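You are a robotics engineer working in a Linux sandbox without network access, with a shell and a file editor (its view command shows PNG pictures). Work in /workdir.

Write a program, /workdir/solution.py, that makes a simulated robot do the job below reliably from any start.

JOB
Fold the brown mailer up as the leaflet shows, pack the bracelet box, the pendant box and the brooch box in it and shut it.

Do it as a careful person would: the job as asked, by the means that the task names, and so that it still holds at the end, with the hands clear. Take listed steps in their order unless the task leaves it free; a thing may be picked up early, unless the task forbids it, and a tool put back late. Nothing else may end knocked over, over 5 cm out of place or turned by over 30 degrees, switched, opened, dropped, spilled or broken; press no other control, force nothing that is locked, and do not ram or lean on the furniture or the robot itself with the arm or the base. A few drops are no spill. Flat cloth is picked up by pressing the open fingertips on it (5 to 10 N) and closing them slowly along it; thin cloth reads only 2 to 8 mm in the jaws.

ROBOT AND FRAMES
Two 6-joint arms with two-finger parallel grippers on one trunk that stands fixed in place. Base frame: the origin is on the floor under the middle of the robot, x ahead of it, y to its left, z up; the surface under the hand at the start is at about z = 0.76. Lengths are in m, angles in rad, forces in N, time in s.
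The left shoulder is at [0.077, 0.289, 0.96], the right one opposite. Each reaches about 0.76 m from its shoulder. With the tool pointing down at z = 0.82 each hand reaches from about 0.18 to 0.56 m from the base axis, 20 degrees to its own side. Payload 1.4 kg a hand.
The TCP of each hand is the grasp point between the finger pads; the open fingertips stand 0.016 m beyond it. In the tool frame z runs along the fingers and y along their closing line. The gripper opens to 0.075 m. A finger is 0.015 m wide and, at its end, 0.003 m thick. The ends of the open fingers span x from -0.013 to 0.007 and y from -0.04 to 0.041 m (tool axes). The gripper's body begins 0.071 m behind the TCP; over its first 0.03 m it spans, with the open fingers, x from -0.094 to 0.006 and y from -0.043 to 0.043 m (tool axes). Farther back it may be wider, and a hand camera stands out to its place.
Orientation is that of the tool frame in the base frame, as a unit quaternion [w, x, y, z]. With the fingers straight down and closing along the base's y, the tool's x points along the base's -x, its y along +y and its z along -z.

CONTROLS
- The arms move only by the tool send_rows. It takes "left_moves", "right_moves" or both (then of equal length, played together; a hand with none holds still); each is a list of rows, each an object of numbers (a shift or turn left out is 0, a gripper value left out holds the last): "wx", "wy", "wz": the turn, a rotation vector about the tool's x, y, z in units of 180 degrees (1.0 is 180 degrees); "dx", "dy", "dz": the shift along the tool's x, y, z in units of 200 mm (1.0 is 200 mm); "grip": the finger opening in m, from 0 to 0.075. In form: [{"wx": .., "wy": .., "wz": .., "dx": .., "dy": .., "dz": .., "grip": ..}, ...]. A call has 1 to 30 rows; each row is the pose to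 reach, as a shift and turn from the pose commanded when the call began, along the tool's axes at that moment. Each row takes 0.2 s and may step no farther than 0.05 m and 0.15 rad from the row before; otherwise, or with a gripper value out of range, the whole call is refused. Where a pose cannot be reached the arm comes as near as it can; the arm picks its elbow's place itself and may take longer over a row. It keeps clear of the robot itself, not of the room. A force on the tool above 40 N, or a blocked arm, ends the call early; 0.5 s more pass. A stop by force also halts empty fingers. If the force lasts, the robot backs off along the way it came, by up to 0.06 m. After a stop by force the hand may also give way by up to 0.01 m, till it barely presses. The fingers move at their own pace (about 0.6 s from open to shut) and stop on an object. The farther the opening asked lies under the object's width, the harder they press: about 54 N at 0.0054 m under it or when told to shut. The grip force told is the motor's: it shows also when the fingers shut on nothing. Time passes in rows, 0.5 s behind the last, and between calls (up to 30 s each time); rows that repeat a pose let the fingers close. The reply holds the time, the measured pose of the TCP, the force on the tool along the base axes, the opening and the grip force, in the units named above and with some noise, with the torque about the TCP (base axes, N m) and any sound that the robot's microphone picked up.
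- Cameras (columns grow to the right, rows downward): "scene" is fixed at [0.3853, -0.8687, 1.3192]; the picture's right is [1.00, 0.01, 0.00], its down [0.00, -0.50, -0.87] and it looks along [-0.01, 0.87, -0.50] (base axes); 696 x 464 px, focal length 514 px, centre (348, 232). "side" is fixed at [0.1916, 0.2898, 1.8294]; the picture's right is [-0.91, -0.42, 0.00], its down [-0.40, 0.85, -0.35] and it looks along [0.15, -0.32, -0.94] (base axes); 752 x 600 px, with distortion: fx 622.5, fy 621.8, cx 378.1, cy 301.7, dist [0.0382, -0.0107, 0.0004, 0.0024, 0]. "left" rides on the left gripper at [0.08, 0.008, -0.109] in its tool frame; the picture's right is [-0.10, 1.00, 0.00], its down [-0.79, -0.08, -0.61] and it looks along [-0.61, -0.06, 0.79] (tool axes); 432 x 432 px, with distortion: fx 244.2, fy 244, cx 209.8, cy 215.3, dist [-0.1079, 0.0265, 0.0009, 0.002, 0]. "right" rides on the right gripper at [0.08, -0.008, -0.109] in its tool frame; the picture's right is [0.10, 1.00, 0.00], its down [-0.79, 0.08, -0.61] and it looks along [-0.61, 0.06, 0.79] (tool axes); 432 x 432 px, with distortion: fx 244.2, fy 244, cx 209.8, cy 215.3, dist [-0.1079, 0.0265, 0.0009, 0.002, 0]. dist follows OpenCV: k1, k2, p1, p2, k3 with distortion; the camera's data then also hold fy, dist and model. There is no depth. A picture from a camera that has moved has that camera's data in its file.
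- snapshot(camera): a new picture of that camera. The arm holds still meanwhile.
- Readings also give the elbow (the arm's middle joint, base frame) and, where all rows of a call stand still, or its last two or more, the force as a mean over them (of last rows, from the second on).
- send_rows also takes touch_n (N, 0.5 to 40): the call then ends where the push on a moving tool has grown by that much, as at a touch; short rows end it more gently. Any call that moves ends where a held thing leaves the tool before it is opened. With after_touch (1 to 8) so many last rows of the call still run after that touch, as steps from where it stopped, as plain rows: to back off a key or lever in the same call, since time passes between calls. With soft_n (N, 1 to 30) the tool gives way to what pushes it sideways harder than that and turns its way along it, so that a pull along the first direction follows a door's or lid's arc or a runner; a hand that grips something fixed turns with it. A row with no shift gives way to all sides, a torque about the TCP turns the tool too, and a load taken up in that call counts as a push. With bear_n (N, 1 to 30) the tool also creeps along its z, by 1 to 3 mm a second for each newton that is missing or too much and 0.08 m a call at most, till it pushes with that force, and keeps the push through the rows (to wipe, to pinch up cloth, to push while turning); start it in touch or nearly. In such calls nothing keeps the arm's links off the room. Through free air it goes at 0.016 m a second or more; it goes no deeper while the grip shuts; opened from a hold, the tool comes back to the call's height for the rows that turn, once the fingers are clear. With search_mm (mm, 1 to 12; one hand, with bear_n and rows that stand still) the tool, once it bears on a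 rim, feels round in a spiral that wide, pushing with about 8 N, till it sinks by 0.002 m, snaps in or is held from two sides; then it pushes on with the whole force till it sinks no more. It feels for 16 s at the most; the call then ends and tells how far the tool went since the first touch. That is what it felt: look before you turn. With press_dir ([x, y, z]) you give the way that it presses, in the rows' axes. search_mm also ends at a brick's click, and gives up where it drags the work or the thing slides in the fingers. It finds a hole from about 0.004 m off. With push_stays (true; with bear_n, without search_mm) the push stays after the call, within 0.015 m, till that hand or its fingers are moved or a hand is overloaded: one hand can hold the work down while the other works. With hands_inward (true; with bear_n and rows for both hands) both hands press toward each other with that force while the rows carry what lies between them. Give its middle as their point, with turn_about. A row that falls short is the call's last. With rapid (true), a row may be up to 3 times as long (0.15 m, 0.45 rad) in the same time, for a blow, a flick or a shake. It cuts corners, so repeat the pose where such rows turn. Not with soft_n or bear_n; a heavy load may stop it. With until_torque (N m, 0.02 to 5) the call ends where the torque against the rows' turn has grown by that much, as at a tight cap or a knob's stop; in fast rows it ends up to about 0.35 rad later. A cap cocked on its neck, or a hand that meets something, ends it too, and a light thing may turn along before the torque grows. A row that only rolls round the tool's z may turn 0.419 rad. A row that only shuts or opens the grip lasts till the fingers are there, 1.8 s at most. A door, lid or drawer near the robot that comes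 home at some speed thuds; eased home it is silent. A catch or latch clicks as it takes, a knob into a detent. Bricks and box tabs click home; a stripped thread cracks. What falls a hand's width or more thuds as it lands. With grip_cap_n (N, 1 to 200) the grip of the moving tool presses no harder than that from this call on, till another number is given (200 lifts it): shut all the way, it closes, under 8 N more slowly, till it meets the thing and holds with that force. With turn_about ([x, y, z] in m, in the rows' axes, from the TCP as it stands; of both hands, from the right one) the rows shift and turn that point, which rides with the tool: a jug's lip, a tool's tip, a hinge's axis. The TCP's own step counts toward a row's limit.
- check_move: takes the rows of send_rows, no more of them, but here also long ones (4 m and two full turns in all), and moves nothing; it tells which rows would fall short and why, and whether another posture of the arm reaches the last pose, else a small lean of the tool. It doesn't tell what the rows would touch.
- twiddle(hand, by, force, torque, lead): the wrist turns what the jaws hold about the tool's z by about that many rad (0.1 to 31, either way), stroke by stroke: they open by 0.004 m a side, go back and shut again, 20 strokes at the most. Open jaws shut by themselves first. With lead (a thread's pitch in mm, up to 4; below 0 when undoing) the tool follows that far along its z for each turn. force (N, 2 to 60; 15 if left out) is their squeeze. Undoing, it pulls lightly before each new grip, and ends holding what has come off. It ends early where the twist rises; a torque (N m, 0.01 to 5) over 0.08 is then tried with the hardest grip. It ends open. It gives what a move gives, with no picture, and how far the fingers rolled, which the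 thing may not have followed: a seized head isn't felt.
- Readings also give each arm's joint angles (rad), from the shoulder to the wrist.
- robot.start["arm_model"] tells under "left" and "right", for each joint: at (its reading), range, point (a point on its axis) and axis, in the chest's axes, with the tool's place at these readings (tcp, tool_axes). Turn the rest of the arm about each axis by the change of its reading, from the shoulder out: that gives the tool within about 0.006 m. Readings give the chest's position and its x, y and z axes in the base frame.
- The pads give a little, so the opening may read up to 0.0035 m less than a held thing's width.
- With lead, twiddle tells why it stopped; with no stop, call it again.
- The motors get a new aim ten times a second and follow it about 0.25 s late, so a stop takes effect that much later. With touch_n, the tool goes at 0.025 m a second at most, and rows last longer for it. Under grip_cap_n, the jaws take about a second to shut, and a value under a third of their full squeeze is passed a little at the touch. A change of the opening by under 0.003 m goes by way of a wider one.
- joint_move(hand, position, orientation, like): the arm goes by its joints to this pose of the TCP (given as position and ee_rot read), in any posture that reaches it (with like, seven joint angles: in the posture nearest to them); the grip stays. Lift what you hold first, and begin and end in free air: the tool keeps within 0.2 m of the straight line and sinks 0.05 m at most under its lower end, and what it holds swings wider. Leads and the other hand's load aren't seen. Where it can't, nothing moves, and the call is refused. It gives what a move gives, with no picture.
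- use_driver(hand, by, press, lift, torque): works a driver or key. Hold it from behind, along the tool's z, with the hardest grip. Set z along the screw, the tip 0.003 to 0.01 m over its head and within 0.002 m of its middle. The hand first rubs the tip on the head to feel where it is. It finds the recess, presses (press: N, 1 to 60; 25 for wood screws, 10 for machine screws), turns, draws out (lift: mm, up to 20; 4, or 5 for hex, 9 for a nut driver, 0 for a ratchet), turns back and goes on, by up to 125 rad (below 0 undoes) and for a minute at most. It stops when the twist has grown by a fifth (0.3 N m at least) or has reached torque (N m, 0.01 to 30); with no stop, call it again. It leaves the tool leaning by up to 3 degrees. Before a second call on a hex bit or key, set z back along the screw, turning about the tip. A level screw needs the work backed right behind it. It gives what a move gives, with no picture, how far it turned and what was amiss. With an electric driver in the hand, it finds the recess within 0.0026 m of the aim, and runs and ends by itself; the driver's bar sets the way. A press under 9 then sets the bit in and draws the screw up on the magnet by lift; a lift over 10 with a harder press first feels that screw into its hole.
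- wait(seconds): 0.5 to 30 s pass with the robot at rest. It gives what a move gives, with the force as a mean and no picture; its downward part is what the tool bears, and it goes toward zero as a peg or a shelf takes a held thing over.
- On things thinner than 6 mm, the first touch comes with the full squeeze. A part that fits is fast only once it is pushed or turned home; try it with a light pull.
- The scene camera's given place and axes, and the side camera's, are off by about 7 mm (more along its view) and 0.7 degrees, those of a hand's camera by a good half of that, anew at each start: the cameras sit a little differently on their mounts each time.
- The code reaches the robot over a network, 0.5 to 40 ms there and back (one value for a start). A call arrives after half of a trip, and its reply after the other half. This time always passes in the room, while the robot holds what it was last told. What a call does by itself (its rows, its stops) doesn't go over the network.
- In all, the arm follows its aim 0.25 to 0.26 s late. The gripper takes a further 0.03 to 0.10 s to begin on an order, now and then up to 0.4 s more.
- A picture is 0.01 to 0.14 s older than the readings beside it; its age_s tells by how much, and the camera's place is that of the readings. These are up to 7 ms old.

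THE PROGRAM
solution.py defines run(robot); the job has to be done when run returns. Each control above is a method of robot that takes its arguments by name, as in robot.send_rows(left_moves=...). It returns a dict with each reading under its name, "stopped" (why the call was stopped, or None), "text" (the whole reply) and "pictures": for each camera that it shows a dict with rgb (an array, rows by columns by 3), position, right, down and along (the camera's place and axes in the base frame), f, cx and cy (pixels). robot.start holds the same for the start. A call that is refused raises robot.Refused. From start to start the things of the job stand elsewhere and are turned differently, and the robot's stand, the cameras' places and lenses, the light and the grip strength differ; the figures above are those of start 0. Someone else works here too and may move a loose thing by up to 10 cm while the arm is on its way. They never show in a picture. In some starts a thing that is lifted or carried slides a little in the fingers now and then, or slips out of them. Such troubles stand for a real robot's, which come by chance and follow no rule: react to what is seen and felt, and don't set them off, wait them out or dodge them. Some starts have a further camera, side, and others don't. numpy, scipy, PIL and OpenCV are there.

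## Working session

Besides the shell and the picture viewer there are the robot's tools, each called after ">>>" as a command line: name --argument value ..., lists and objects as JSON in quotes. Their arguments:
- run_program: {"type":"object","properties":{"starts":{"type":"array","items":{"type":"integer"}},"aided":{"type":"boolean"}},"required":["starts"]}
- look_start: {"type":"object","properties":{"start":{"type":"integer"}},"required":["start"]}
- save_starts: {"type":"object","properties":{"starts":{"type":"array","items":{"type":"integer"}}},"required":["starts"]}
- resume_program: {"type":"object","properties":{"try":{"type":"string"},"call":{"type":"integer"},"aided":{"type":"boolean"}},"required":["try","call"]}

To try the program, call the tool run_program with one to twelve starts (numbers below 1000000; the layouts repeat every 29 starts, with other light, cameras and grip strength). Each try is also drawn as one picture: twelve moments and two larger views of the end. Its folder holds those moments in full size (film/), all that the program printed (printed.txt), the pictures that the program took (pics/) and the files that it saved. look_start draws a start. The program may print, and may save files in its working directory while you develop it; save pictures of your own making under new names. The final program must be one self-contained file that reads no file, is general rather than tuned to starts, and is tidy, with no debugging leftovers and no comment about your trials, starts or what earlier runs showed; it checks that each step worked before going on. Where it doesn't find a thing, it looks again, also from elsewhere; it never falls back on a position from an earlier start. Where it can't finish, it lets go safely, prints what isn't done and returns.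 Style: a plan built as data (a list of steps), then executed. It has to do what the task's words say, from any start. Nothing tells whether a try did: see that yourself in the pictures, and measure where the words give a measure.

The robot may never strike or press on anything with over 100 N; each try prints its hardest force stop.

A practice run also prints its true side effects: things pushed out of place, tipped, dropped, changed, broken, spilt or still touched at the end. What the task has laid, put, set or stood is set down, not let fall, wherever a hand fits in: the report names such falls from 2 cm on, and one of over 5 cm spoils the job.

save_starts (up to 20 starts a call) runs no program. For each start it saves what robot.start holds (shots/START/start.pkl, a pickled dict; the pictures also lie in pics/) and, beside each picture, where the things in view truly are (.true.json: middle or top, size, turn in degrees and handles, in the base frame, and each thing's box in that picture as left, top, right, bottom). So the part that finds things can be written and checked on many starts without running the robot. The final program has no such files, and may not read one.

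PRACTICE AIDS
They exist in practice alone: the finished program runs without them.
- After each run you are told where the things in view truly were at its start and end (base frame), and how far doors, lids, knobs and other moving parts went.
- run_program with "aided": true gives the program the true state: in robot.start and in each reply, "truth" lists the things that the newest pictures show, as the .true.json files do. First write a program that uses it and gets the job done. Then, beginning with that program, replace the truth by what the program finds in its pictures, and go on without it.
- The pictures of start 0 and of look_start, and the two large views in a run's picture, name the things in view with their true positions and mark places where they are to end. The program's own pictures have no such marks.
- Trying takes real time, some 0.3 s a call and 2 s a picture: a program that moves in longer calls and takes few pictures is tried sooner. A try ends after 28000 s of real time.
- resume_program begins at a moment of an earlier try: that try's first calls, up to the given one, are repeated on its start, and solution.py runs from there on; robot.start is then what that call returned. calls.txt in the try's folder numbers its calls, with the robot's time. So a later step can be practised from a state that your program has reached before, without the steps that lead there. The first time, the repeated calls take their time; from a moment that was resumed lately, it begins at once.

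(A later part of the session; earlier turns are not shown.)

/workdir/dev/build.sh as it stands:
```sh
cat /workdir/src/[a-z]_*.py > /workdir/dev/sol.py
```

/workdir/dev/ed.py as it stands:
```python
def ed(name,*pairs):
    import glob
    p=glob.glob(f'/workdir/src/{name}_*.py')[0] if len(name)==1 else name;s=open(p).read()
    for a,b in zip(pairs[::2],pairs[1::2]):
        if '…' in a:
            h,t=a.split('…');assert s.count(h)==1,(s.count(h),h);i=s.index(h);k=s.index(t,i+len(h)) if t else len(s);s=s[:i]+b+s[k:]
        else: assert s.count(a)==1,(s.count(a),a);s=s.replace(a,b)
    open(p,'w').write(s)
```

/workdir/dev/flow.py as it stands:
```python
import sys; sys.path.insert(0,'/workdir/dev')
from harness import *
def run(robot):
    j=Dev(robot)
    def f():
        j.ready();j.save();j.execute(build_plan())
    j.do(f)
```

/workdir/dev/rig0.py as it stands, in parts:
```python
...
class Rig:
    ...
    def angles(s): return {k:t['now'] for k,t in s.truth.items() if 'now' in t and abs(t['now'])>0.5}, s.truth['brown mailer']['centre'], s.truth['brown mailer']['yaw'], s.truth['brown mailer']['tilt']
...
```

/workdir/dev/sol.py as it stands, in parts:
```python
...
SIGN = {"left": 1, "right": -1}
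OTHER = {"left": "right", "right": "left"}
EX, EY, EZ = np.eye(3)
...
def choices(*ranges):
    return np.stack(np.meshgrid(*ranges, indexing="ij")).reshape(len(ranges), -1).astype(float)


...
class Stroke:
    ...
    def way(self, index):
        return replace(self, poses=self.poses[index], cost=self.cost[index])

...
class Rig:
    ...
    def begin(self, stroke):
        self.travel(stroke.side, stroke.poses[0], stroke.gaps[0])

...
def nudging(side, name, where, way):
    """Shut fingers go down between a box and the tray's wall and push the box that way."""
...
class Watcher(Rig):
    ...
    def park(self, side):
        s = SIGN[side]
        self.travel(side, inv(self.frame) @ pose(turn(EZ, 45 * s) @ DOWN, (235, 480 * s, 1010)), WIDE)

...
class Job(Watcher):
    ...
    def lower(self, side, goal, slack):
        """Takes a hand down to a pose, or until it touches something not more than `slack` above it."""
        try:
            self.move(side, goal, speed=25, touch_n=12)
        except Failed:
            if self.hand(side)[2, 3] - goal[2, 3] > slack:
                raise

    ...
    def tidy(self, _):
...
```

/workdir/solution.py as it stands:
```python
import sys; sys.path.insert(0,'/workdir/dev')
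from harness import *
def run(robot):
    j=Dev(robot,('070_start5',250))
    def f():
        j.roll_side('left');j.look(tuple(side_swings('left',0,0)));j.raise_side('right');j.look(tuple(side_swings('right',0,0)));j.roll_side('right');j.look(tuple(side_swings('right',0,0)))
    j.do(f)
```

```bash
cd /workdir; sed -n 272,395p src/c_vision.py
```

```text
def crease_trials(creases):
    """Sets of angles to try, for single creases or for those that have to be found together."""
    ranges = {"wall": (0, 120), "lid": (-70, 110), "flap": (-20, 130), "wing": (-6, 135), "ear": (-70, 130)}
    for name in PANELS:
        if name not in creases or "top" in name or "inner" in name:
            continue
        if name == "back wall":
            yield dict(zip((name, "lid"), choices(range(0, 121, 4), range(-48, 25, 4))))
        elif "outer" in name:
            outer, over = choices(range(0, 94, 3), range(0, 181, 6))
            yield side_swings(name.split()[0], outer, over, np.interp(over, (0, 60, 180), (0, 60, 90)))
        else:
            yield {name: np.arange(*ranges[name.split()[-1]], 2.0)}


def read_mailer(views, place, guesses, creases, settled):
    """The mailer's place and angles; the search widens for as long as the pictures disagree with the result."""
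    starts = [view.pose for view in views]

    def fit(place, angles, spreads, reaches):
        for view, start in zip(views, starts):
            view.pose = start
        return fit_card(views, place, angles, spreads, (10, 10, 3), (.008, 2.5), reaches)

    def refined(place, angles, creases):
        place = fit(place, angles, {}, (14, 9, 5)).place
        for trials in crease_trials(creases):
            angles = {**angles, **search_angles(views, place, angles, trials)}
        loose = [name for name in angles if name not in settled and (name in creases or abs(angles[name]) > 6)]
        return fit(place, angles, dict.fromkeys(loose, 5), (7, 5, 3, 3))

    def merit(result):
        return result.support * (2 - 1 / max(result.agreement, .01))

    best = refined(place, guesses[0], creases)
    for reach, swing in ((126, 36), (288, 90)):
        for angles in guesses:
            if best.agreement < .75:
                fit(place, angles, {}, (1,))
                best = max(best, refined(search_place(views, place, angles, reach, swing), angles, creases), key=merit)
    if best.amiss:
        suspects = {name for name in best.angles if family(name) & best.amiss} - settled
        other = refined(best.place, best.angles, suspects | set(creases))
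        best = other if merit(other) > merit(best) + 20 else best
    fit(best.place, best.angles, {}, (9, 5, 3))
    return best


def box_points(name):
    """Points all over a box's underside, in its own frame."""
    return choices(np.linspace(-.5, .5, 7), (-.5, 0, .5), (-.5,)).T * BOX_SIZES[name]


def lying(name, x, y, yaw):
    return pose(p=BOX_SIZES[name][2] / 2 * EZ) @ placed(x, y, yaw)


def symmetries(name):
    length, width, _ = BOX_SIZES[name]
    return pose(turn(EZ, np.arange(0, 360, 90 if length == width else 180)))


def box_corners(name, where):
    return put(where[..., None, :, :], choices(*[(-.5, .5)] * 3).T * BOX_SIZES[name])


class BoxJudge:
    """Rates poses of a box by how well its outline fits one picture."""

    def __init__(self, view, name):
        self.view, self.name, self.size = view, name, np.array(BOX_SIZES[name], float)
        self.image = np.dstack([view.likeness(name), view.hues(1)[2], view.open])
        self.normals = np.repeat([EX, EY, -EX, -EY], 7, 0)
        along = np.cross(EZ, self.normals) * np.tile(np.linspace(-.85, .85, 7), 4)[:, None]
        self.rim = (self.normals + along + EZ) * self.size / 2

    def coloured(self, points):
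        pixels, inside = self.view.project(points)
        return inside & (sample(cv2.blur(self.image[..., 0] * self.view.open, (7, 7)), pixels) > .25)

    def behind_wall(self, points, tray):
        points, eye = put(inv(tray), points), put(inv(tray), self.view.pose[:3, 3])
        at_rim = points + (eye - points) * np.maximum(73 - points[..., 2:], 0) / (eye[2] - points[..., 2:])
        return np.not_equal(*((np.abs(each[..., :2]) < (65, 100)).all(-1) for each in (points, at_rim)))

    def scores(self, boxes, widths, tray=None):
        if len(boxes) > 2000:
            return np.concatenate([self.scores(half, widths, tray) for half in np.array_split(boxes, 2)])
        top, out = put(boxes[:, None], self.rim), spin(boxes[:, None], self.normals)
        facing_eye = ((self.view.pose[:3, 3] - top) * out).sum(-1, keepdims=True) > 0
        foot, steps = top - self.size[2] * boxes[:, None, :3, 2] * facing_eye, np.multiply.outer(widths, out)
        pixels, inside = self.view.project(np.stack([foot - steps, top - 2 * steps, foot + steps]))
        colour, light, seen = np.moveaxis(sample(self.image, pixels), -1, 0)
        contrast = (light[1] - light[2]) * (1 if self.name == "brooch box" else -1)
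        match = (.8 * colour[0] + .2 * colour[1] - colour[2]) * np.interp(contrast, (-.05, .12), (.3, 1))
        if tray is not None:
            match = np.where(self.behind_wall(foot + steps, tray), .6 - colour[2], match)
        return (match * inside.all(0) * seen.min(0)).mean((0, 2))


def find_box(view, name, spots, tray=None):
    """The pose, near one of the spots, at which a box lying flat fits the picture best, and how well (up to 1)."""
    judge, floor = BoxJudge(view, name), pose(p=CARD * (tray is not None) * EZ)
    spots = spots[judge.coloured(np.c_[spots, np.full(len(spots), TABLE + judge.size[2])])]
    if not len(spots):
        return None, 0
    number, yaw = choices(range(len(spots)), range(0, 360 // len(symmetries(name)), 10))
    places = np.c_[spots[number.astype(int)], yaw]
    best = places[judge.scores(floor @ lying(name, *places.T), [7], tray).argmax()]
    for step in (2.5, 1.5, 1, .5, .3):
        near = best + step * choices(*[range(-2, 3)] * 3).T
        best = near[judge.scores(floor @ lying(name, *near.T), [1.5, 3, 6], tray).argmax()]
    where = floor @ lying(name, *best)
    return where, judge.scores(where[None], [6])[0]


def find_box_at_tray(views, name, place, angles, random):
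    """The same from several pictures, for a box that lies in the tray or leans on it."""
    judges, frames = [BoxJudge(view, name) for view in views], stacked_frames(place, angles)
    spots = put(placed(*place), choices(range(-63, 64, 9), range(-171, 110, 9), range(12, 90, 10)).T)
    coloured = np.array([judge.coloured(spots + 5 * EZ) for judge in judges])
    hidden = np.array([card_depth(frames, view.pose[:3, 3], spots + 5 * EZ) > 0 for view in views])
    spots = spots[(coloured | hidden).all(0) & (coloured & ~hidden).any(0)]
```

```bash
cd /workdir; cat src/a_geom.py; cat dev/s.sh dev/f.sh dev/o.sh dev/dryall.sh dev/try.py
```

```text
"""Folds the brown mailer, packs the three jewellery boxes in it and shuts it.

Lengths are in mm, forces in N, joint angles in rad and all other angles in degrees.
The mailer's frame has its origin under the middle of its floor, X towards the lid and Y to the left.
"""
from collections import Counter
from contextlib import suppress
from dataclasses import dataclass, field, replace
from itertools import chain, compress, islice
from typing import Callable

import cv2
import numpy as np
from scipy.optimize import least_squares
from scipy.spatial import KDTree
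from scipy.spatial.transform import Rotation

TABLE = 760.0
BOX_SIZES = {"bracelet box": (150, 42, 19), "pendant box": (80, 54, 19), "brooch box": (54, 54, 19)}
SIGN = {"left": 1, "right": -1}
OTHER = {"left": "right", "right": "left"}
EX, EY, EZ = np.eye(3)


class Failed(Exception):
    """A step could not be done."""


# ---------------------------------------------------------------- geometry

def rot(vector):
    vector = np.array(vector, float)
    return Rotation.from_rotvec(vector.reshape(-1, 3)).as_matrix().reshape(vector.shape + (3,))


def turn(axis, degrees):
    return rot(np.radians(degrees)[..., None] * axis)


def rotvec(R):
    return Rotation.from_matrix(R.reshape(-1, 3, 3)).as_rotvec().reshape(R.shape[:-1])


def spin(R, vector):
    return np.einsum("...ab,...b->...a", R[..., :3, :3], vector)


def pose(R=np.eye(3), p=(0, 0, 0)):
    T = np.zeros(np.broadcast_shapes(np.shape(R)[:-2], np.shape(p)[:-1]) + (4, 4))
    T[..., :3, :3], T[..., :3, 3], T[..., 3, 3] = R, p, 1
    return T


def inv(T):
    R = np.swapaxes(T[..., :3, :3], -1, -2)
    return pose(R, -spin(R, T[..., :3, 3]))


def put(T, points):
    return spin(T, points) + T[..., :3, 3]


def about(axis, point, degrees):
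    R = turn(axis, degrees)
    return pose(R, point - spin(R, point))


def between(first, last, share):
    """Tool axes part of the way from the first to the last."""
    return first @ rot(rotvec(np.swapaxes(first, -1, -2) @ last) * np.asarray(share)[..., None])


def nudge(six):
    return pose(rot(six[..., :3]), six[..., 3:6])


def placed(x, y, heading):
    return pose(turn(EZ, heading), np.stack(np.broadcast_arrays(x, y, TABLE), -1))


def norm(vectors):
    return np.linalg.norm(vectors, axis=-1)


def unit(vectors):
    return vectors / np.maximum(norm(vectors), 1e-9)[..., None]


def box_distance(points, low, high):
    beyond = np.maximum(np.subtract(low, points), np.subtract(points, high))
    return norm(np.maximum(beyond, 0)) + np.minimum(beyond.max(-1), 0)


def distance_to_box(points, name, where):
    half = np.divide(BOX_SIZES[name], 2)
    return box_distance(put(inv(where), points), -half, half)


# ---------------------------------------------------------------- the arms

JOINT_POINTS = np.array([[0, 0, 0], [20, 0, 0], [20, 0, 264], [265, 0, 324], [339, 0, 324], [339, 0, 324.0]])
JOINT_AXES = np.array([EZ, EY, EY, EY, EZ, EX])
JOINT_LOW = np.array([-2.58, -1.535, -1.0, -1.535, -1.535, -2.059])
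JOINT_HIGH = np.array([2.58, 2.059, 1.483, 1.535, 1.535, 2.059])
JOINT_STIFFNESS = np.array([250, 330, 330, 14, 15, 12.0])  # N m / rad
TCP_AT_ZERO = pose([[0, 0, 1], [0, 1, 0], [-1, 0, 0]], (505.3, 0, 280))
LINK_MASSES = [(1, 1.47, (20, 0, 130)), (2, 0.98, (140, 0, 318)), (3, 0.47, (320, 0, 378)),
               (4, 0.40, (375, 0, 328)), (5, 0.70, (420, 0, 324))]
DOWN = np.diag([-1.0, 1, -1])
TIP = np.array([3, 0, 16.0])
PAD = np.array([2, 0, -4.0])
WIDE = 75.0

# How a real arm differs from its readings: joint offsets, camera mount, arm mount, sag under load.
TRIM_MEAN = np.r_[0, .012, 0, 0, 0, 0, [0] * 6, 0, -.024, 0, 0, 0, -3, 0, .0008, .0005, .008, .015, 0]
TRIM_SPREAD = np.r_[.01, .012, .01, .05, .03, .05, [.005] * 3, [4] * 3, .004, .01, 0, 15, 5, 4,
                    0, .0003, .0003, .004, .002, 0]

# Balls (x, y, z, radius) that cover one shut finger, the rest of the hand and the arm's links.
FINGER_BALLS = np.array([(3, 1, 13, 3), (2, 1.5, 1, 3.5), (-14, 1.5, 0, 3.5), (2, 3, -14, 4.5), (-28, 2, -15, 4),
                         (0, 5, -30, 7), (-44, 4, -31, 5), (-2, 9, -45, 9), (-30, 6, -42, 8), (-64, 8, -47, 6),
                         (-4, 13, -62, 11), (-44, 12, -62, 10), (-83, 12, -60, 8), (-4, 13, -80, 11)])
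HAND_BALLS = np.array([(x, y, -84, 13) for x in (-7, -44, -81) for y in (-30, 0, 30)]
                      + [(x, y, -77, 6) for x in (-88, -62, -26, 0) for y in (-37, 37)]
                      + [(-44, 0, z, 34) for z in (-122, -165)]
                      + [(86, 0, -120, 18), (52, 0, -126, 9), (18, 0, -126, 10)], float)
LINK_BALLS = [(3, (339, 0, 390), 38), (3, (300, 0, 355), 38), (3, (265, 0, 324), 40),
              (2, (205, 0, 324), 30), (2, (150, 0, 324), 30), (2, (95, 0, 324), 32), (2, (25, 0, 280), 50)]
BALL_RADII = np.r_[np.repeat(FINGER_BALLS[:, 3], 2), HAND_BALLS[:, 3], [b[2] for b in LINK_BALLS]]
FINGER_ENDS, FINGERS = 10, 2 * len(FINGER_BALLS)


class Arm:
    """One arm: its kinematics, its calibration and what it was last told."""

    def __init__(self, side):
        self.side = side
        self.base = np.array([60, 300 * SIGN[side], 960.0])
        self.trim = TRIM_MEAN.copy()
        self.camera = self.aim = self.pose = self.force = None
        self.gap = WIDE

    def links(self, q):
        steps = about(JOINT_AXES, JOINT_POINTS, np.degrees(q))
        frames = [pose(p=self.base)]
        for j in range(6):
            frames.append(frames[-1] @ steps[..., j, :, :])
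        return np.stack(frames[1:], -3)

    def fk(self, q):
        return self.links(q)[..., 5, :, :] @ TCP_AT_ZERO

    def ik(self, T):
        """Joint angles for a TCP pose; beyond the arm's length the elbow comes out past its limit."""
        x, y, z = (T[..., :3, i] for i in range(3))
        wrist = T[..., :3, 3] - 166.3 * z - 44 * x - self.base
        swing = np.arctan2(wrist[..., 1], wrist[..., 0])
        c, s = np.cos(swing), np.sin(swing)
        bend = np.arcsin(np.clip(c * z[..., 1] - s * z[..., 0], -1, 1))
        pitch = np.arctan2(-c * z[..., 0] - s * z[..., 1], -z[..., 2]) + np.pi / 2
        out = np.hypot(wrist[..., 0], wrist[..., 1]) - 20 - 74 * np.cos(pitch)
        up = wrist[..., 2] + 74 * np.sin(pitch)
        a, b, d = 264, np.hypot(245, 60), np.hypot(out, up)
        shoulder = np.arctan2(out, up) - np.arccos(np.clip((a * a + d * d - b * b) / (2 * a * d), -1, 1))
        elbow = np.arctan2(245, -60) - np.arccos(np.clip((a * a + b * b - d * d) / (2 * a * b), -1, 1))
        elbow = elbow - 0.1 * np.clip(d - (a + b - 2), 0, 5)
        before = rot(swing[..., None] * EZ) @ rot(pitch[..., None] * EY) @ rot(bend[..., None] * EZ)
        across = spin(np.swapaxes(before, -1, -2), y)
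        roll = np.arctan2(across[..., 2], across[..., 1])
        return np.stack([swing, shoulder, elbow, pitch - shoulder - elbow, bend, roll], -1)

    @staticmethod
    def torques(frames, point, force):
        lever = point[..., None, :] - put(frames, JOINT_POINTS)
        return (np.cross(spin(frames, JOINT_AXES), lever) * np.asarray(force)[..., None, :]).sum(-1) / 1000

    def weight(self, frames):
        return sum(self.torques(frames, put(frames[..., k, :, :], centre), -9.81 * mass * EZ) * (np.arange(6) <= k)
                   for k, mass, centre in LINK_MASSES)

    def mount(self, trim):
        return pose(p=self.base) @ nudge(trim[12:18]) @ pose(p=-self.base)

    def true(self, q, trim=None):
        """Where the unloaded TCP really is at these motor angles."""
        trim = self.trim if trim is None else trim
        return self.mount(trim) @ self.fk(q + trim[:6] + trim[18:] * self.weight(self.links(q)))

    def eye(self, q, trim=None):
        trim = self.trim if trim is None else trim
        return self.true(q, trim) @ self.camera @ nudge(trim[6:12])

    def motor(self, T, force=(0, 0, 0)):
        """Motor angles that bring the real TCP to T while the fingertips push with that force."""
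        q = self.ik(inv(self.mount(self.trim)) @ T)
        frames = self.links(q)
        load = self.torques(frames, put(T, TIP), force)
        return q - self.trim[:6] - self.trim[18:] * (self.weight(frames) - load) + load / JOINT_STIFFNESS

    def balls(self, T, gap):
        both = np.tile([1, -1], len(FINGER_BALLS))
        local = np.zeros(np.shape(gap) + (FINGERS + len(HAND_BALLS), 3))
        local[...] = np.r_[np.repeat(FINGER_BALLS[:, :3], 2, 0), HAND_BALLS[:, :3]]
        local[..., :FINGERS, 1] = (local[..., :FINGERS, 1] + np.asarray(gap)[..., None] / 2) * both
        frames = self.links(self.ik(T))[..., [b[0] for b in LINK_BALLS], :, :]
        return np.concatenate([put(T[..., None, :, :], local), put(frames, [b[1] for b in LINK_BALLS])], -2)


def joint_room(q):
    return np.minimum(q - JOINT_LOW, JOINT_HIGH - q).min(-1)


# s.sh run : one line per start with steps and resulting angles
for d in /workdir/runs/$1_*; do echo "[$(basename $d)] $(grep -E '^==|##|Trouble|FAIL|Error|STOP|SEEN|TRAVEL|leant|thud|^end' $d/out.txt | sed -E 's/^== ([0-9]+) t[0-9]+ \[[^]]*\]/@\1/; s/^[0-9]+ ## /|/; s/ the / /g; s/Trouble while trying to [^:]*:/!!/; s/ +TEXT//' | cut -c1-70 | tr '\n' ' ' | tr -s ' ')"; done
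# f.sh dir from to
grep -v -E 'look$|@\[ ?-[0-9]+ +-?1[456][0-9] +2[34][0-9]\]' /workdir/runs/$1/out.txt | sed -n "/$2/,\$p" | sed -E 's/ [lr](fe|be|ow)=(89|90)[.0-9]*//g' | head -${3:-30} | cut -c1-${4:-150}
sh /workdir/dev/outs.sh "${1:-.}" 400 | grep -v 'look$' | grep -v '  plan 0.[0-4]' | sed -E 's/ [lr](fe|be|ow)=(89|90)[.0-9]*//g' | cut -c1-${2:-170}
cd /workdir; echo ${1:-$(seq 0 28)} | tr ' ' '\n' | xargs -P2 -I{} sh -c 'python3 dev/try.py {} > /tmp/dry{}.txt 2>&1'
for n in ${1:-$(seq 0 28)}; do echo "$n: clear$(grep -c '## move' /tmp/dry$n.txt) pack$(grep -c '## pack' /tmp/dry$n.txt) max$(grep plan /tmp/dry$n.txt | awk '{print $2}' | sort -n | tail -1) $(grep -E 'Trouble|FAILED|Error' /tmp/dry$n.txt | sed 's/Trouble while trying to//' | uniq -c | cut -c5-110 | tr '\n' ';') $(tail -1 /tmp/dry$n.txt)"; done
import sys,os,runpy;sys.path.insert(0,'/workdir/dev')
from harness import *
import harness
N=int(sys.argv[1]);os.makedirs(f'/tmp/fake_start{N}',exist_ok=True);os.chdir(f'/tmp/fake_start{N}')
import common;D,TT=common.load(N);PP=np.load('/workdir/dev/poses.npy')[N%29]*[1000,1000,57.296]
class Refused(Exception): pass
class Fake:
    Refused=Refused
    def __init__(s): s.T={h:pose(DOWN,(300,150*SIGN[h],980)) for h in SIGN};s.g={h:.075 for h in SIGN};s.t=0;s.start=D
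    def rep(s):
        r={'stopped':None,'clock':s.t,'text':''}
        for h,T in s.T.items():
            x,y,z,w=Rotation.from_matrix(T[:3,:3]).as_quat();r.update({h+'_position':T[:3,3]/1000,h+'_ee_rot':[w,x,y,z],h+'_force':[0,0,0],h+'_opening':max(s.g[h],.002)})
        return r
    def send_rows(s,**k):
        for h in SIGN:
            if h+'_moves' in k:
                m=k[h+'_moves'][-1];n=len(k[h+'_moves']);s.T[h]=s.T[h]@pose(rot(np.pi*np.array([m['wx'],m['wy'],m['wz']])),200*np.array([m['dx'],m['dy'],m['dz']]));s.g[h]=m['grip']
        s.t+=.5+.2*n;return s.rep()
    def wait(s,seconds): s.t+=seconds;return s.rep()
    def snapshot(s,camera): s.t+=1;return {'pictures':D['pictures']}
def fd(s,side,target,*a): s.move(side,target);return 0
Dev.feel_down=fd;Dev.hand=lambda s,side:inv(s.frame)@s.arms[side].pose;Dev.read_force=lambda s,side:spin(inv(s.frame),s.arms[side].force)
def ready(s):
    s.number=N;s.table_edges=np.array({15:[[.756,.655,324],[.655,-.756,-400]],7:[[1,0,243],[0,-1,-355]],23:[[1,0,243],[0,-1,-350]],14:[[1,0,283],[0,-1,-398]],16:[[1,0,280],[0,-1,-500]]}.get(N,[[1,0,min(PP[0]-125,283)],[0,-1,-PP[1]-295]]),float);s.place=PP;s.gauge=np.eye(4);s.trueboxes(TT);s.bare=(TABLE_GRID[:,0]>260)&(TABLE_GRID[:,1]>-340)&(TABLE_GRID[:,0]<690)
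    if len(sys.argv)>2:
        for h in SIGN: s.park(h)
        for h in SIGN:
            for g in s.survey_poses(h,15): s.travel(h,g,WIDE)
            s.park(h)
Dev.ready=ready;Dev.spot=lambda *a:True;Dev.holds_box=lambda *a:True;Dev.hear=lambda s,r:s.__dict__.update(reply=r,clicks=2)
Dev.note=lambda s,t,*a,**k:t[:2]=='##' and print(t)
i0=Dev.__init__
def init(s,robot,*a,**k):
    i0(s,robot,*a,**k)
    for h in SIGN: robot.T[h]=s.arms[h].aim
Dev.__init__=init
out=sys.stdout;f=Fake();runpy.run_path('/workdir/solution.py')['run'](f);sys.stdout=out;print(open('out.txt').read(),'robot time %.0f'%f.t)
```

```bash
cd /workdir/dev; cat > /tmp/e.py <<'E'
from ed import ed
ed('c','''            outer, over = choices(range(0, 94, 3), range(0, 181, 6))
''','''            outer, over = np.c_[choices(range(0, 79, 3), range(0, 151, 6)), choices(range(84, 94, 3), [180])]
''')
ed('f','''        return [side for side in SIGN if self.angles[f"{side} outer wall"] > 82…

    def erected''','''        """Only a side that is rolled in stays upright."""
        return [side for side in SIGN if self.angles[f"{side} outer wall"] > 82]''')
ed('g','''nudging("left" if way[1] >= 0 else "right", name''','''nudging(side, name''','def tidy(self, _)','def tidy(self, side)',
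'''        self.park(OTHER[stroke.side])
        self.begin(stroke)
        self.lower(stroke.side, stroke.poses[1], 8)''','''        self.park(OTHER[side])
        self.begin(stroke)
        self.lower(side, stroke.poses[1], 8)''')
ed('h','Job.tidy, "",','Job.tidy, "left",')
ed('e','''                  -np.outer(down, EZ), swings, (*swings''','''                  -np.outer(down, EZ) - np.outer(hooked * np.r_[0, 0, 1, 2, [3.5] * 5, 2, 0, 0, 0], s * EY), swings, (*swings''')
E
python3 /tmp/e.py 2>&1 || (cp /tmp/e.py ./e_tmp.py; python3 e_tmp.py); cd ..; cp dev/flow.py solution.py; sh dev/build.sh; grep -n -A4 "def standing_sides" dev/sol.py; sh dev/dryall.sh "1 3"
```

```text
Traceback (most recent call last):
  File "/tmp/e.py", line 1, in <module>
    from ed import ed
ModuleNotFoundError: No module named 'ed'
1576:    def standing_sides(self):
1577-        """Only a side that is rolled in stays upright."""
1578-        return [side for side in SIGN if self.angles[f"{side} outer wall"] > 82]
1579-
1580-    def erected(self):
1: clear1 pack3 max1.58   robot time 718
3: clear1 pack4 max1.58   robot time 723
```

>>> run_program --starts '[1,3,4,6,8,13,17,19,2,14]' --aided true

```text
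start 1: the program ran to its end; ended at 1214 s after 634 calls; force stops 0; side effects: none; picture: runs/073_start1/film.png
truly, at the start (base frame, m): brown mailer middle [0.326, 0.099, 0.761], turned -75.0 degrees; bracelet box middle [0.277, -0.234, 0.769], turned -69.0 degrees; brown mailer inside top [0.329, 0.1, 0.763], turned -75.0 degrees; pendant box middle [0.542, -0.219, 0.769], turned 166.0 degrees; brooch box middle [0.622, -0.07, 0.769], turned -65.0 degrees; brown mailer front wall middle [0.227, 0.072, 0.761], turned to 0.0 degrees (shut 90.0, open 0.0); brown mailer back wall middle [0.424, 0.126, 0.761], turned to -0.0 degrees (shut 90.0, open 0.0); brown mailer right inner wall middle [0.384, -0.114, 0.761], turned to 0.0 degrees (shut 90.0, open 0.0); brown mailer right wall top middle [0.374, -0.077, 0.761], turned to 0.0 degrees (shut 90.0, open 0.0); brown mailer left outer wall middle [0.287, 0.238, 0.761], turned to 0.0 degrees (shut 90.0, open 0.0); brown mailer right outer wall middle [0.364, -0.04, 0.761], turned to 0.0 degrees (shut 90.0, open 0.0); brown mailer left front ear middle [0.192, 0.202, 0.761], turned to -0.0 degrees (shut 90.0, open 0.0); brown mailer right front ear middle [0.264, -0.058, 0.761], turned to -0.0 degrees (shut 90.0, open 0.0); brown mailer left back ear middle [0.387, 0.256, 0.761], turned to 0.0 degrees (shut 90.0, open 0.0); brown mailer right back ear middle [0.459, -0.004, 0.761], turned to 0.0 degrees (shut 90.0, open 0.0); brown mailer left wall top middle [0.277, 0.275, 0.761], turned to 0.0 degrees (shut 90.0, open 0.0)
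truly, at the end (base frame, m): brown mailer middle [0.417, 0.136, 0.761], turned -91.0 degrees; bracelet box middle [0.458, 0.134, 0.772], turned -90.0 degrees; pendant box middle [0.395, 0.165, 0.772], turned -90.0 degrees; brooch box middle [0.397, 0.074, 0.772], turned 91.0 degrees; brown mailer left wall top middle [0.418, 0.241, 0.832], turned to 91.4 degrees (shut 90.0, open 0.0); brown mailer right wall top middle [0.416, 0.03, 0.832], turned to 91.2 degrees (shut 90.0, open 0.0); brown mailer left front ear middle [0.379, 0.241, 0.798], turned to 89.6 degrees (shut 90.0, open 0.0); brown mailer right front ear middle [0.377, 0.031, 0.798], turned to 89.6 degrees (shut 90.0, open 0.0); brown mailer left lid wing middle [0.418, 0.23, 0.804], turned to 95.7 degrees (shut 90.0, open 0.0); brown mailer right lid wing middle [0.416, 0.041, 0.804], turned to 96.0 degrees (shut 90.0, open 0.0); brown mailer left outer wall middle [0.418, 0.244, 0.797], turned to 89.6 degrees (shut 90.0, open 0.0); brown mailer right outer wall middle [0.415, 0.027, 0.797], turned to 89.6 degrees (shut 90.0, open 0.0); brown mailer left inner wall middle [0.418, 0.237, 0.797], turned to 88.0 degrees (shut 90.0, open 0.0); brown mailer right inner wall middle [0.416, 0.034, 0.797], turned to 88.2 degrees (shut 90.0, open 0.0); brown mailer right back ear middle [0.451, 0.03, 0.795], turned to 89.6 degrees (shut 90.0, open 0.0); brown mailer lid middle [0.417, 0.136, 0.83], turned to 91.0 degrees (shut 90.0, open 0.0)
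truly, parts that move: brown mailer front wall turns from 90 (shut) to 0 (open) degrees: 0 at the start, 0 to 156.8 on the way, 86.3 at the end; brown mailer back wall turns from 90 (shut) to 0 (open) degrees: -0 at the start, -0 to 160.7 on the way, 91.1 at the end; brown mailer right inner wall turns from 90 (shut) to 0 (open) degrees: 0 at the start, -1.5 to 101.8 on the way, 88.2 at the end; brown mailer right wall top turns from 90 (shut) to 0 (open) degrees: 0 at the start, 0 to 99.9 on the way, 91.2 at the end; brown mailer left outer wall turns from 90 (shut) to 0 (open) degrees: 0 at the start, -0.1 to 90.4 on the way, 89.6 at the end; brown mailer right outer wall turns from 90 (shut) to 0 (open) degrees: 0 at the start, -0.1 to 90.3 on the way, 89.6 at the end; brown mailer left front ear turns from 90 (shut) to 0 (open) degrees: -0 at the start, -58.8 to 156.3 on the way, 89.6 at the end; brown mailer right front ear turns from 90 (shut) to 0 (open) degrees: -0 at the start, -63.8 to 153.8 on the way, 89.6 at the end

start 3: the program ran to its end; ended at 1119 s after 587 calls; force stops 0; side effects: none; picture: runs/073_start3/film.png
truly, at the start (base frame, m): brown mailer middle [0.369, 0.126, 0.761], turned -90.0 degrees; bracelet box middle [0.253, -0.237, 0.769], turned 164.0 degrees; brown mailer inside top [0.373, 0.126, 0.763], turned -90.0 degrees; pendant box middle [0.504, -0.268, 0.769], turned 0.0 degrees; brooch box middle [0.415, -0.192, 0.769], turned 176.0 degrees; brown mailer front wall middle [0.267, 0.127, 0.761], turned to 0.0 degrees (shut 90.0, open 0.0); brown mailer right front ear middle [0.268, -0.009, 0.761], turned to -0.0 degrees (shut 90.0, open 0.0); brown mailer right outer wall middle [0.368, -0.018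, 0.761], turned to 0.0 degrees (shut 90.0, open 0.0); brown mailer right wall top middle [0.368, -0.057, 0.761], turned to 0.0 degrees (shut 90.0, open 0.0); brown mailer left front ear middle [0.268, 0.262, 0.761], turned to -0.0 degrees (shut 90.0, open 0.0); brown mailer right inner wall middle [0.368, -0.095, 0.761], turned to 0.0 degrees (shut 90.0, open 0.0); brown mailer back wall middle [0.471, 0.126, 0.761], turned to -0.0 degrees (shut 90.0, open 0.0); brown mailer right back ear middle [0.469, -0.009, 0.761], turned to 0.0 degrees (shut 90.0, open 0.0); brown mailer left outer wall middle [0.369, 0.27, 0.761], turned to 0.0 degrees (shut 90.0, open 0.0); brown mailer left wall top middle [0.369, 0.309, 0.761], turned to 0.0 degrees (shut 90.0, open 0.0); brown mailer left back ear middle [0.47, 0.261, 0.761], turned to 0.0 degrees (shut 90.0, open 0.0)
truly, at the end (base frame, m): brown mailer middle [0.423, 0.131, 0.761], turned -90.0 degrees; bracelet box middle [0.467, 0.127, 0.772], turned -90.0 degrees; brown mailer inside top [0.427, 0.131, 0.763], turned -90.0 degrees; pendant box middle [0.399, 0.163, 0.772], turned 91.0 degrees; brooch box middle [0.399, 0.088, 0.772], turned -90.0 degrees; brown mailer left wall top middle [0.423, 0.237, 0.832], turned to 91.0 degrees (shut 90.0, open 0.0); brown mailer right wall top middle [0.424, 0.026, 0.833], turned to 88.6 degrees (shut 90.0, open 0.0); brown mailer left front ear middle [0.383, 0.236, 0.798], turned to 89.6 degrees (shut 90.0, open 0.0); brown mailer left lid wing middle [0.423, 0.225, 0.804], turned to 96.3 degrees (shut 90.0, open 0.0); brown mailer left outer wall middle [0.423, 0.24, 0.797], turned to 89.6 degrees (shut 90.0, open 0.0); brown mailer left inner wall middle [0.423, 0.233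, 0.797], turned to 88.4 degrees (shut 90.0, open 0.0); brown mailer right front ear middle [0.384, 0.026, 0.798], turned to 89.6 degrees (shut 90.0, open 0.0); brown mailer right lid wing middle [0.424, 0.037, 0.803], turned to 95.7 degrees (shut 90.0, open 0.0); brown mailer right outer wall middle [0.424, 0.023, 0.797], turned to 89.6 degrees (shut 90.0, open 0.0); brown mailer right inner wall middle [0.424, 0.03, 0.798], turned to 90.9 degrees (shut 90.0, open 0.0); brown mailer left back ear middle [0.458, 0.237, 0.795], turned to 89.6 degrees (shut 90.0, open 0.0)
truly, parts that move: brown mailer front wall turns from 90 (shut) to 0 (open) degrees: 0 at the start, 0 to 157.3 on the way, 85.5 at the end; brown mailer right front ear turns from 90 (shut) to 0 (open) degrees: -0 at the start, -65.6 to 154.8 on the way, 89.6 at the end; brown mailer right outer wall turns from 90 (shut) to 0 (open) degrees: 0 at the start, -0.1 to 90.3 on the way, 89.6 at the end; brown mailer right wall top turns from 90 (shut) to 0 (open) degrees: 0 at the start, 0 to 100.1 on the way, 88.6 at the end; brown mailer left front ear turns from 90 (shut) to 0 (open) degrees: -0 at the start, -59.6 to 156.4 on the way, 89.6 at the end; brown mailer right inner wall turns from 90 (shut) to 0 (open) degrees: 0 at the start, -1.4 to 107 on the way, 90.9 at the end; brown mailer back wall turns from 90 (shut) to 0 (open) degrees: -0 at the start, -0.1 to 159.7 on the way, 91.1 at the end; brown mailer right back ear turns from 90 (shut) to 0 (open) degrees: 0 at the start, -73 to 152.8 on the way, 89.6 at the end

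start 4: the program ran to its end; ended at 1132 s after 601 calls; force stops 0; side effects: none; picture: runs/073_start4/film.png
truly, at the start (base frame, m): brown mailer middle [0.279, 0.186, 0.761], turned -91.0 degrees; bracelet box middle [0.299, -0.135, 0.769], turned 169.0 degrees; brown mailer inside top [0.283, 0.186, 0.763], turned -91.0 degrees; pendant box middle [0.472, -0.121, 0.769], turned 177.0 degrees; brooch box middle [0.317, -0.227, 0.769], turned -91.0 degrees; brown mailer right inner wall middle [0.277, -0.036, 0.761], turned to 0.0 degrees (shut 90.0, open 0.0); brown mailer back wall middle [0.381, 0.185, 0.761], turned to -0.0 degrees (shut 90.0, open 0.0); brown mailer right wall top middle [0.277, 0.003, 0.761], turned to 0.0 degrees (shut 90.0, open 0.0); brown mailer right outer wall middle [0.278, 0.042, 0.761], turned to 0.0 degrees (shut 90.0, open 0.0); brown mailer right back ear middle [0.378, 0.05, 0.761], turned to 0.0 degrees (shut 90.0, open 0.0); brown mailer front wall middle [0.177, 0.187, 0.761], turned to 0.0 degrees (shut 90.0, open 0.0); brown mailer right front ear middle [0.177, 0.052, 0.761], turned to -0.0 degrees (shut 90.0, open 0.0); brown mailer left outer wall middle [0.28, 0.33, 0.761], turned to 0.0 degrees (shut 90.0, open 0.0); brown mailer lid middle [0.481, 0.184, 0.761], turned to -0.0 degrees (shut 90.0, open 0.0); brown mailer left back ear middle [0.381, 0.32, 0.761], turned to 0.0 degrees (shut 90.0, open 0.0); brown mailer right lid wing middle [0.481, 0.06, 0.761], turned to 0.0 degrees (shut 90.0, open 0.0)
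truly, at the end (base frame, m): brown mailer middle [0.427, 0.094, 0.761], turned -72.0 degrees; bracelet box middle [0.468, 0.105, 0.772], turned -72.0 degrees; brown mailer inside top [0.43, 0.095, 0.763], turned -72.0 degrees; pendant box middle [0.39, 0.112, 0.772], turned -73.0 degrees; brooch box middle [0.411, 0.029, 0.772], turned -74.0 degrees; brown mailer left lid wing middle [0.396, 0.183, 0.857], turned to 95.9 degrees (shut 90.0, open 0.0); brown mailer right lid wing middle [0.456, 0.001, 0.857], turned to 88.3 degrees (shut 90.0, open 0.0); brown mailer tuck flap middle [0.37, 0.076, 0.906], turned to 67.5 degrees (shut 90.0, open 0.0); brown mailer left wall top middle [0.394, 0.194, 0.833], turned to 85.3 degrees (shut 90.0, open 0.0); brown mailer right wall top middle [0.459, -0.006, 0.833], turned to 84.3 degrees (shut 90.0, open 0.0); brown mailer right front ear middle [0.423, -0.018, 0.797], turned to 89.6 degrees (shut 90.0, open 0.0); brown mailer left outer wall middle [0.393, 0.197, 0.797], turned to 89.6 degrees (shut 90.0, open 0.0); brown mailer lid middle [0.443, 0.099, 0.876], turned to 46.6 degrees (shut 90.0, open 0.0); brown mailer left inner wall middle [0.395, 0.191, 0.798], turned to 94.1 degrees (shut 90.0, open 0.0); brown mailer left front ear middle [0.358, 0.182, 0.797], turned to 89.6 degrees (shut 90.0, open 0.0); brown mailer right outer wall middle [0.46, -0.009, 0.797], turned to 89.6 degrees (shut 90.0, open 0.0)
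truly, parts that move: brown mailer right inner wall turns from 90 (shut) to 0 (open) degrees: 0 at the start, -1.3 to 109.6 on the way, 95.1 at the end; brown mailer back wall turns from 90 (shut) to 0 (open) degrees: -0 at the start, -0 to 161.1 on the way, 91.1 at the end; brown mailer right wall top turns from 90 (shut) to 0 (open) degrees: 0 at the start, 0 to 98.1 on the way, 84.3 at the end; brown mailer right outer wall turns from 90 (shut) to 0 (open) degrees: 0 at the start, -0.1 to 90.3 on the way, 89.6 at the end; brown mailer right back ear turns from 90 (shut) to 0 (open) degrees: 0 at the start, -77.6 to 155.1 on the way, 89.6 at the end; brown mailer front wall turns from 90 (shut) to 0 (open) degrees: 0 at the start, 0 to 157.1 on the way, 87 at the end; brown mailer right front ear turns from 90 (shut) to 0 (open) degrees: -0 at the start, -64.9 to 149.5 on the way, 89.6 at the end; brown mailer left outer wall turns from 90 (shut) to 0 (open) degrees: 0 at the start, -0.1 to 90.4 on the way, 89.6 at the end

start 6: the program ran to its end; ended at 1349 s after 705 calls; force stops 0; side effects: none; picture: runs/073_start6/film.png
truly, at the start (base frame, m): brown mailer middle [0.375, 0.072, 0.761], turned -73.0 degrees; bracelet box middle [0.347, -0.279, 0.769], turned -66.0 degrees; brown mailer inside top [0.379, 0.073, 0.763], turned -73.0 degrees; pendant box middle [0.569, -0.27, 0.769], turned -27.0 degrees; brooch box middle [0.655, -0.147, 0.769], turned 137.0 degrees; brown mailer front wall middle [0.277, 0.043, 0.761], turned to 0.0 degrees (shut 90.0, open 0.0); brown mailer left front ear middle [0.24, 0.172, 0.761], turned to -0.0 degrees (shut 90.0, open 0.0); brown mailer right front ear middle [0.317, -0.086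, 0.761], turned to -0.0 degrees (shut 90.0, open 0.0); brown mailer left outer wall middle [0.333, 0.21, 0.761], turned to 0.0 degrees (shut 90.0, open 0.0); brown mailer right outer wall middle [0.416, -0.066, 0.761], turned to 0.0 degrees (shut 90.0, open 0.0); brown mailer left wall top middle [0.322, 0.247, 0.761], turned to 0.0 degrees (shut 90.0, open 0.0); brown mailer back wall middle [0.473, 0.101, 0.761], turned to -0.0 degrees (shut 90.0, open 0.0); brown mailer right inner wall middle [0.438, -0.14, 0.761], turned to 0.0 degrees (shut 90.0, open 0.0); brown mailer right wall top middle [0.427, -0.103, 0.761], turned to 0.0 degrees (shut 90.0, open 0.0); brown mailer left inner wall middle [0.311, 0.284, 0.761], turned to 0.0 degrees (shut 90.0, open 0.0); brown mailer left back ear middle [0.433, 0.23, 0.761], turned to 0.0 degrees (shut 90.0, open 0.0)
truly, at the end (base frame, m): brown mailer middle [0.423, 0.137, 0.761], turned -87.0 degrees; bracelet box middle [0.465, 0.138, 0.772], turned 93.0 degrees; brown mailer inside top [0.427, 0.137, 0.763], turned -87.0 degrees; pendant box middle [0.399, 0.169, 0.772], turned 91.0 degrees; brooch box middle [0.403, 0.094, 0.772], turned -177.0 degrees; brown mailer right wall top middle [0.428, 0.032, 0.832], turned to 92.1 degrees (shut 90.0, open 0.0); brown mailer left wall top middle [0.418, 0.242, 0.833], turned to 86.1 degrees (shut 90.0, open 0.0); brown mailer right front ear middle [0.39, 0.03, 0.797], turned to 89.6 degrees (shut 90.0, open 0.0); brown mailer right lid wing middle [0.428, 0.043, 0.804], turned to 96.7 degrees (shut 90.0, open 0.0); brown mailer right outer wall middle [0.428, 0.028, 0.797], turned to 89.6 degrees (shut 90.0, open 0.0); brown mailer left front ear middle [0.38,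 0.24, 0.797], turned to 89.6 degrees (shut 90.0, open 0.0); brown mailer left lid wing middle [0.419, 0.231, 0.804], turned to 95.5 degrees (shut 90.0, open 0.0); brown mailer right inner wall middle [0.428, 0.036, 0.797], turned to 87.3 degrees (shut 90.0, open 0.0); brown mailer left outer wall middle [0.418, 0.245, 0.797], turned to 89.6 degrees (shut 90.0, open 0.0); brown mailer left inner wall middle [0.419, 0.238, 0.798], turned to 93.3 degrees (shut 90.0, open 0.0); brown mailer right back ear middle [0.464, 0.033, 0.795], turned to 89.6 degrees (shut 90.0, open 0.0)
truly, parts that move: brown mailer front wall turns from 90 (shut) to 0 (open) degrees: 0 at the start, 0 to 156.6 on the way, 86.9 at the end; brown mailer left front ear turns from 90 (shut) to 0 (open) degrees: -0 at the start, -57.5 to 156.8 on the way, 89.6 at the end; brown mailer right front ear turns from 90 (shut) to 0 (open) degrees: -0 at the start, -63.2 to 152.9 on the way, 89.6 at the end; brown mailer left outer wall turns from 90 (shut) to 0 (open) degrees: 0 at the start, -0.3 to 90.4 on the way, 89.6 at the end; brown mailer right outer wall turns from 90 (shut) to 0 (open) degrees: 0 at the start, -0.1 to 90.3 on the way, 89.6 at the end; brown mailer left wall top turns from 90 (shut) to 0 (open) degrees: 0 at the start, 0 to 98.4 on the way, 86.1 at the end; brown mailer back wall turns from 90 (shut) to 0 (open) degrees: -0 at the start, -0 to 159.7 on the way, 91.1 at the end; brown mailer right inner wall turns from 90 (shut) to 0 (open) degrees: 0 at the start, -1.5 to 110.4 on the way, 87.3 at the end

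start 8: the program ran to its end; ended at 807 s after 444 calls; force stops 1, the hardest at 42 N; side effects: none; picture: runs/073_start8/film.png
truly, at the start (base frame, m): brown mailer middle [0.359, 0.173, 0.761], turned -84.0 degrees; bracelet box middle [0.369, -0.268, 0.769], turned -116.0 degrees; brown mailer inside top [0.363, 0.173, 0.763], turned -84.0 degrees; pendant box middle [0.484, -0.264, 0.769], turned -85.0 degrees; brooch box middle [0.666, -0.13, 0.769], turned -105.0 degrees; brown mailer front wall middle [0.258, 0.162, 0.761], turned to 0.0 degrees (shut 90.0, open 0.0); brown mailer right front ear middle [0.273, 0.028, 0.761], turned to -0.0 degrees (shut 90.0, open 0.0); brown mailer right outer wall middle [0.374, 0.029, 0.761], turned to 0.0 degrees (shut 90.0, open 0.0); brown mailer right inner wall middle [0.382, -0.047, 0.761], turned to 0.0 degrees (shut 90.0, open 0.0); brown mailer right wall top middle [0.378, -0.009, 0.761], turned to 0.0 degrees (shut 90.0, open 0.0); brown mailer back wall middle [0.461, 0.183, 0.761], turned to -0.0 degrees (shut 90.0, open 0.0); brown mailer left front ear middle [0.245, 0.296, 0.761], turned to -0.0 degrees (shut 90.0, open 0.0); brown mailer right back ear middle [0.473, 0.049, 0.761], turned to 0.0 degrees (shut 90.0, open 0.0); brown mailer left outer wall middle [0.344, 0.316, 0.761], turned to 0.0 degrees (shut 90.0, open 0.0); brown mailer left wall top middle [0.34, 0.354, 0.761], turned to 0.0 degrees (shut 90.0, open 0.0); brown mailer left back ear middle [0.445, 0.317, 0.761], turned to 0.0 degrees (shut 90.0, open 0.0)
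truly, at the end (base frame, m): brown mailer middle [0.422, 0.135, 0.761], turned -94.0 degrees; bracelet box middle [0.354, -0.305, 0.769], turned -115.0 degrees; brown mailer inside top [0.426, 0.135, 0.763], turned -94.0 degrees; pendant box middle [0.484, -0.264, 0.769], turned -85.0 degrees; brooch box middle [0.666, -0.13, 0.769], turned -105.0 degrees; brown mailer right lid wing middle [0.501, 0.006, 0.896], turned to 0.1 degrees (shut 90.0, open 0.0); brown mailer left lid wing middle [0.493, 0.239, 0.902], turned to 64.9 degrees (shut 90.0, open 0.0); brown mailer left inner wall middle [0.43, 0.25, 0.835], turned to 75.8 degrees (shut 90.0, open 0.0); brown mailer left wall top middle [0.432, 0.284, 0.823], turned to 35.0 degrees (shut 90.0, open 0.0); brown mailer left front ear middle [0.392, 0.242, 0.796], turned to 89.6 degrees (shut 90.0, open 0.0); brown mailer right front ear middle [0.378, 0.032, 0.796], turned to 87.8 degrees (shut 90.0, open 0.0); brown mailer tuck flap middle [0.533, 0.128, 0.989], turned to 0.0 degrees (shut 90.0, open 0.0); brown mailer left outer wall middle [0.43, 0.264, 0.791], turned to 54.5 degrees (shut 90.0, open 0.0); brown mailer right back ear middle [0.453, 0.027, 0.798], turned to 88.6 degrees (shut 90.0, open 0.0); brown mailer lid middle [0.509, 0.129, 0.895], turned to -10.5 degrees (shut 90.0, open 0.0); brown mailer left back ear middle [0.467, 0.236, 0.798], turned to 92.7 degrees (shut 90.0, open 0.0)
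truly, parts that move: brown mailer front wall turns from 90 (shut) to 0 (open) degrees: 0 at the start, 0 to 156.9 on the way, 88.6 at the end; brown mailer right front ear turns from 90 (shut) to 0 (open) degrees: -0 at the start, -64.2 to 154.2 on the way, 87.8 at the end; brown mailer right outer wall turns from 90 (shut) to 0 (open) degrees: 0 at the start, -0.1 to 0.4 on the way, 0.1 at the end; brown mailer right inner wall turns from 90 (shut) to 0 (open) degrees: 0 at the start, -0.1 to 0 on the way, -0.1 at the end; brown mailer right wall top turns from 90 (shut) to 0 (open) degrees: 0 at the start, 0 to 0.7 on the way, 0.5 at the end; brown mailer back wall turns from 90 (shut) to 0 (open) degrees: -0 at the start, -0 to 159.1 on the way, 86.2 at the end; brown mailer left front ear turns from 90 (shut) to 0 (open) degrees: -0 at the start, -58.8 to 156.6 on the way, 89.6 at the end; brown mailer right back ear turns from 90 (shut) to 0 (open) degrees: 0 at the start, -71.2 to 155.3 on the way, 88.6 at the end

start 13: the program ran to its end; ended at 1191 s after 629 calls; force stops 1, the hardest at 40 N; side effects: none; picture: runs/073_start13/film.png
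truly, at the start (base frame, m): brown mailer middle [0.358, 0.175, 0.761], turned -82.0 degrees; bracelet box middle [0.376, -0.179, 0.769], turned -116.0 degrees; brown mailer inside top [0.362, 0.176, 0.763], turned -82.0 degrees; pendant box middle [0.534, -0.211, 0.769], turned -164.0 degrees; brooch box middle [0.612, -0.078, 0.769], turned -154.0 degrees; brown mailer front wall middle [0.257, 0.161, 0.761], turned to 0.0 degrees (shut 90.0, open 0.0); brown mailer back wall middle [0.459, 0.19, 0.761], turned to -0.0 degrees (shut 90.0, open 0.0); brown mailer left outer wall middle [0.337, 0.318, 0.761], turned to 0.0 degrees (shut 90.0, open 0.0); brown mailer left front ear middle [0.239, 0.294, 0.761], turned to -0.0 degrees (shut 90.0, open 0.0); brown mailer left back ear middle [0.438, 0.323, 0.761], turned to 0.0 degrees (shut 90.0, open 0.0); brown mailer left wall top middle [0.331, 0.356, 0.761], turned to 0.0 degrees (shut 90.0, open 0.0); brown mailer right outer wall middle [0.378, 0.033, 0.761], turned to 0.0 degrees (shut 90.0, open 0.0); brown mailer right front ear middle [0.277, 0.027, 0.761], turned to -0.0 degrees (shut 90.0, open 0.0); earbud case lid middle [0.385, -0.579, 0.788], turned to -0.0 degrees (shut 0.0, open 105.0); brown mailer right back ear middle [0.477, 0.056, 0.761], turned to 0.0 degrees (shut 90.0, open 0.0); brown mailer left inner wall middle [0.326, 0.394, 0.761], turned to 0.0 degrees (shut 90.0, open 0.0)
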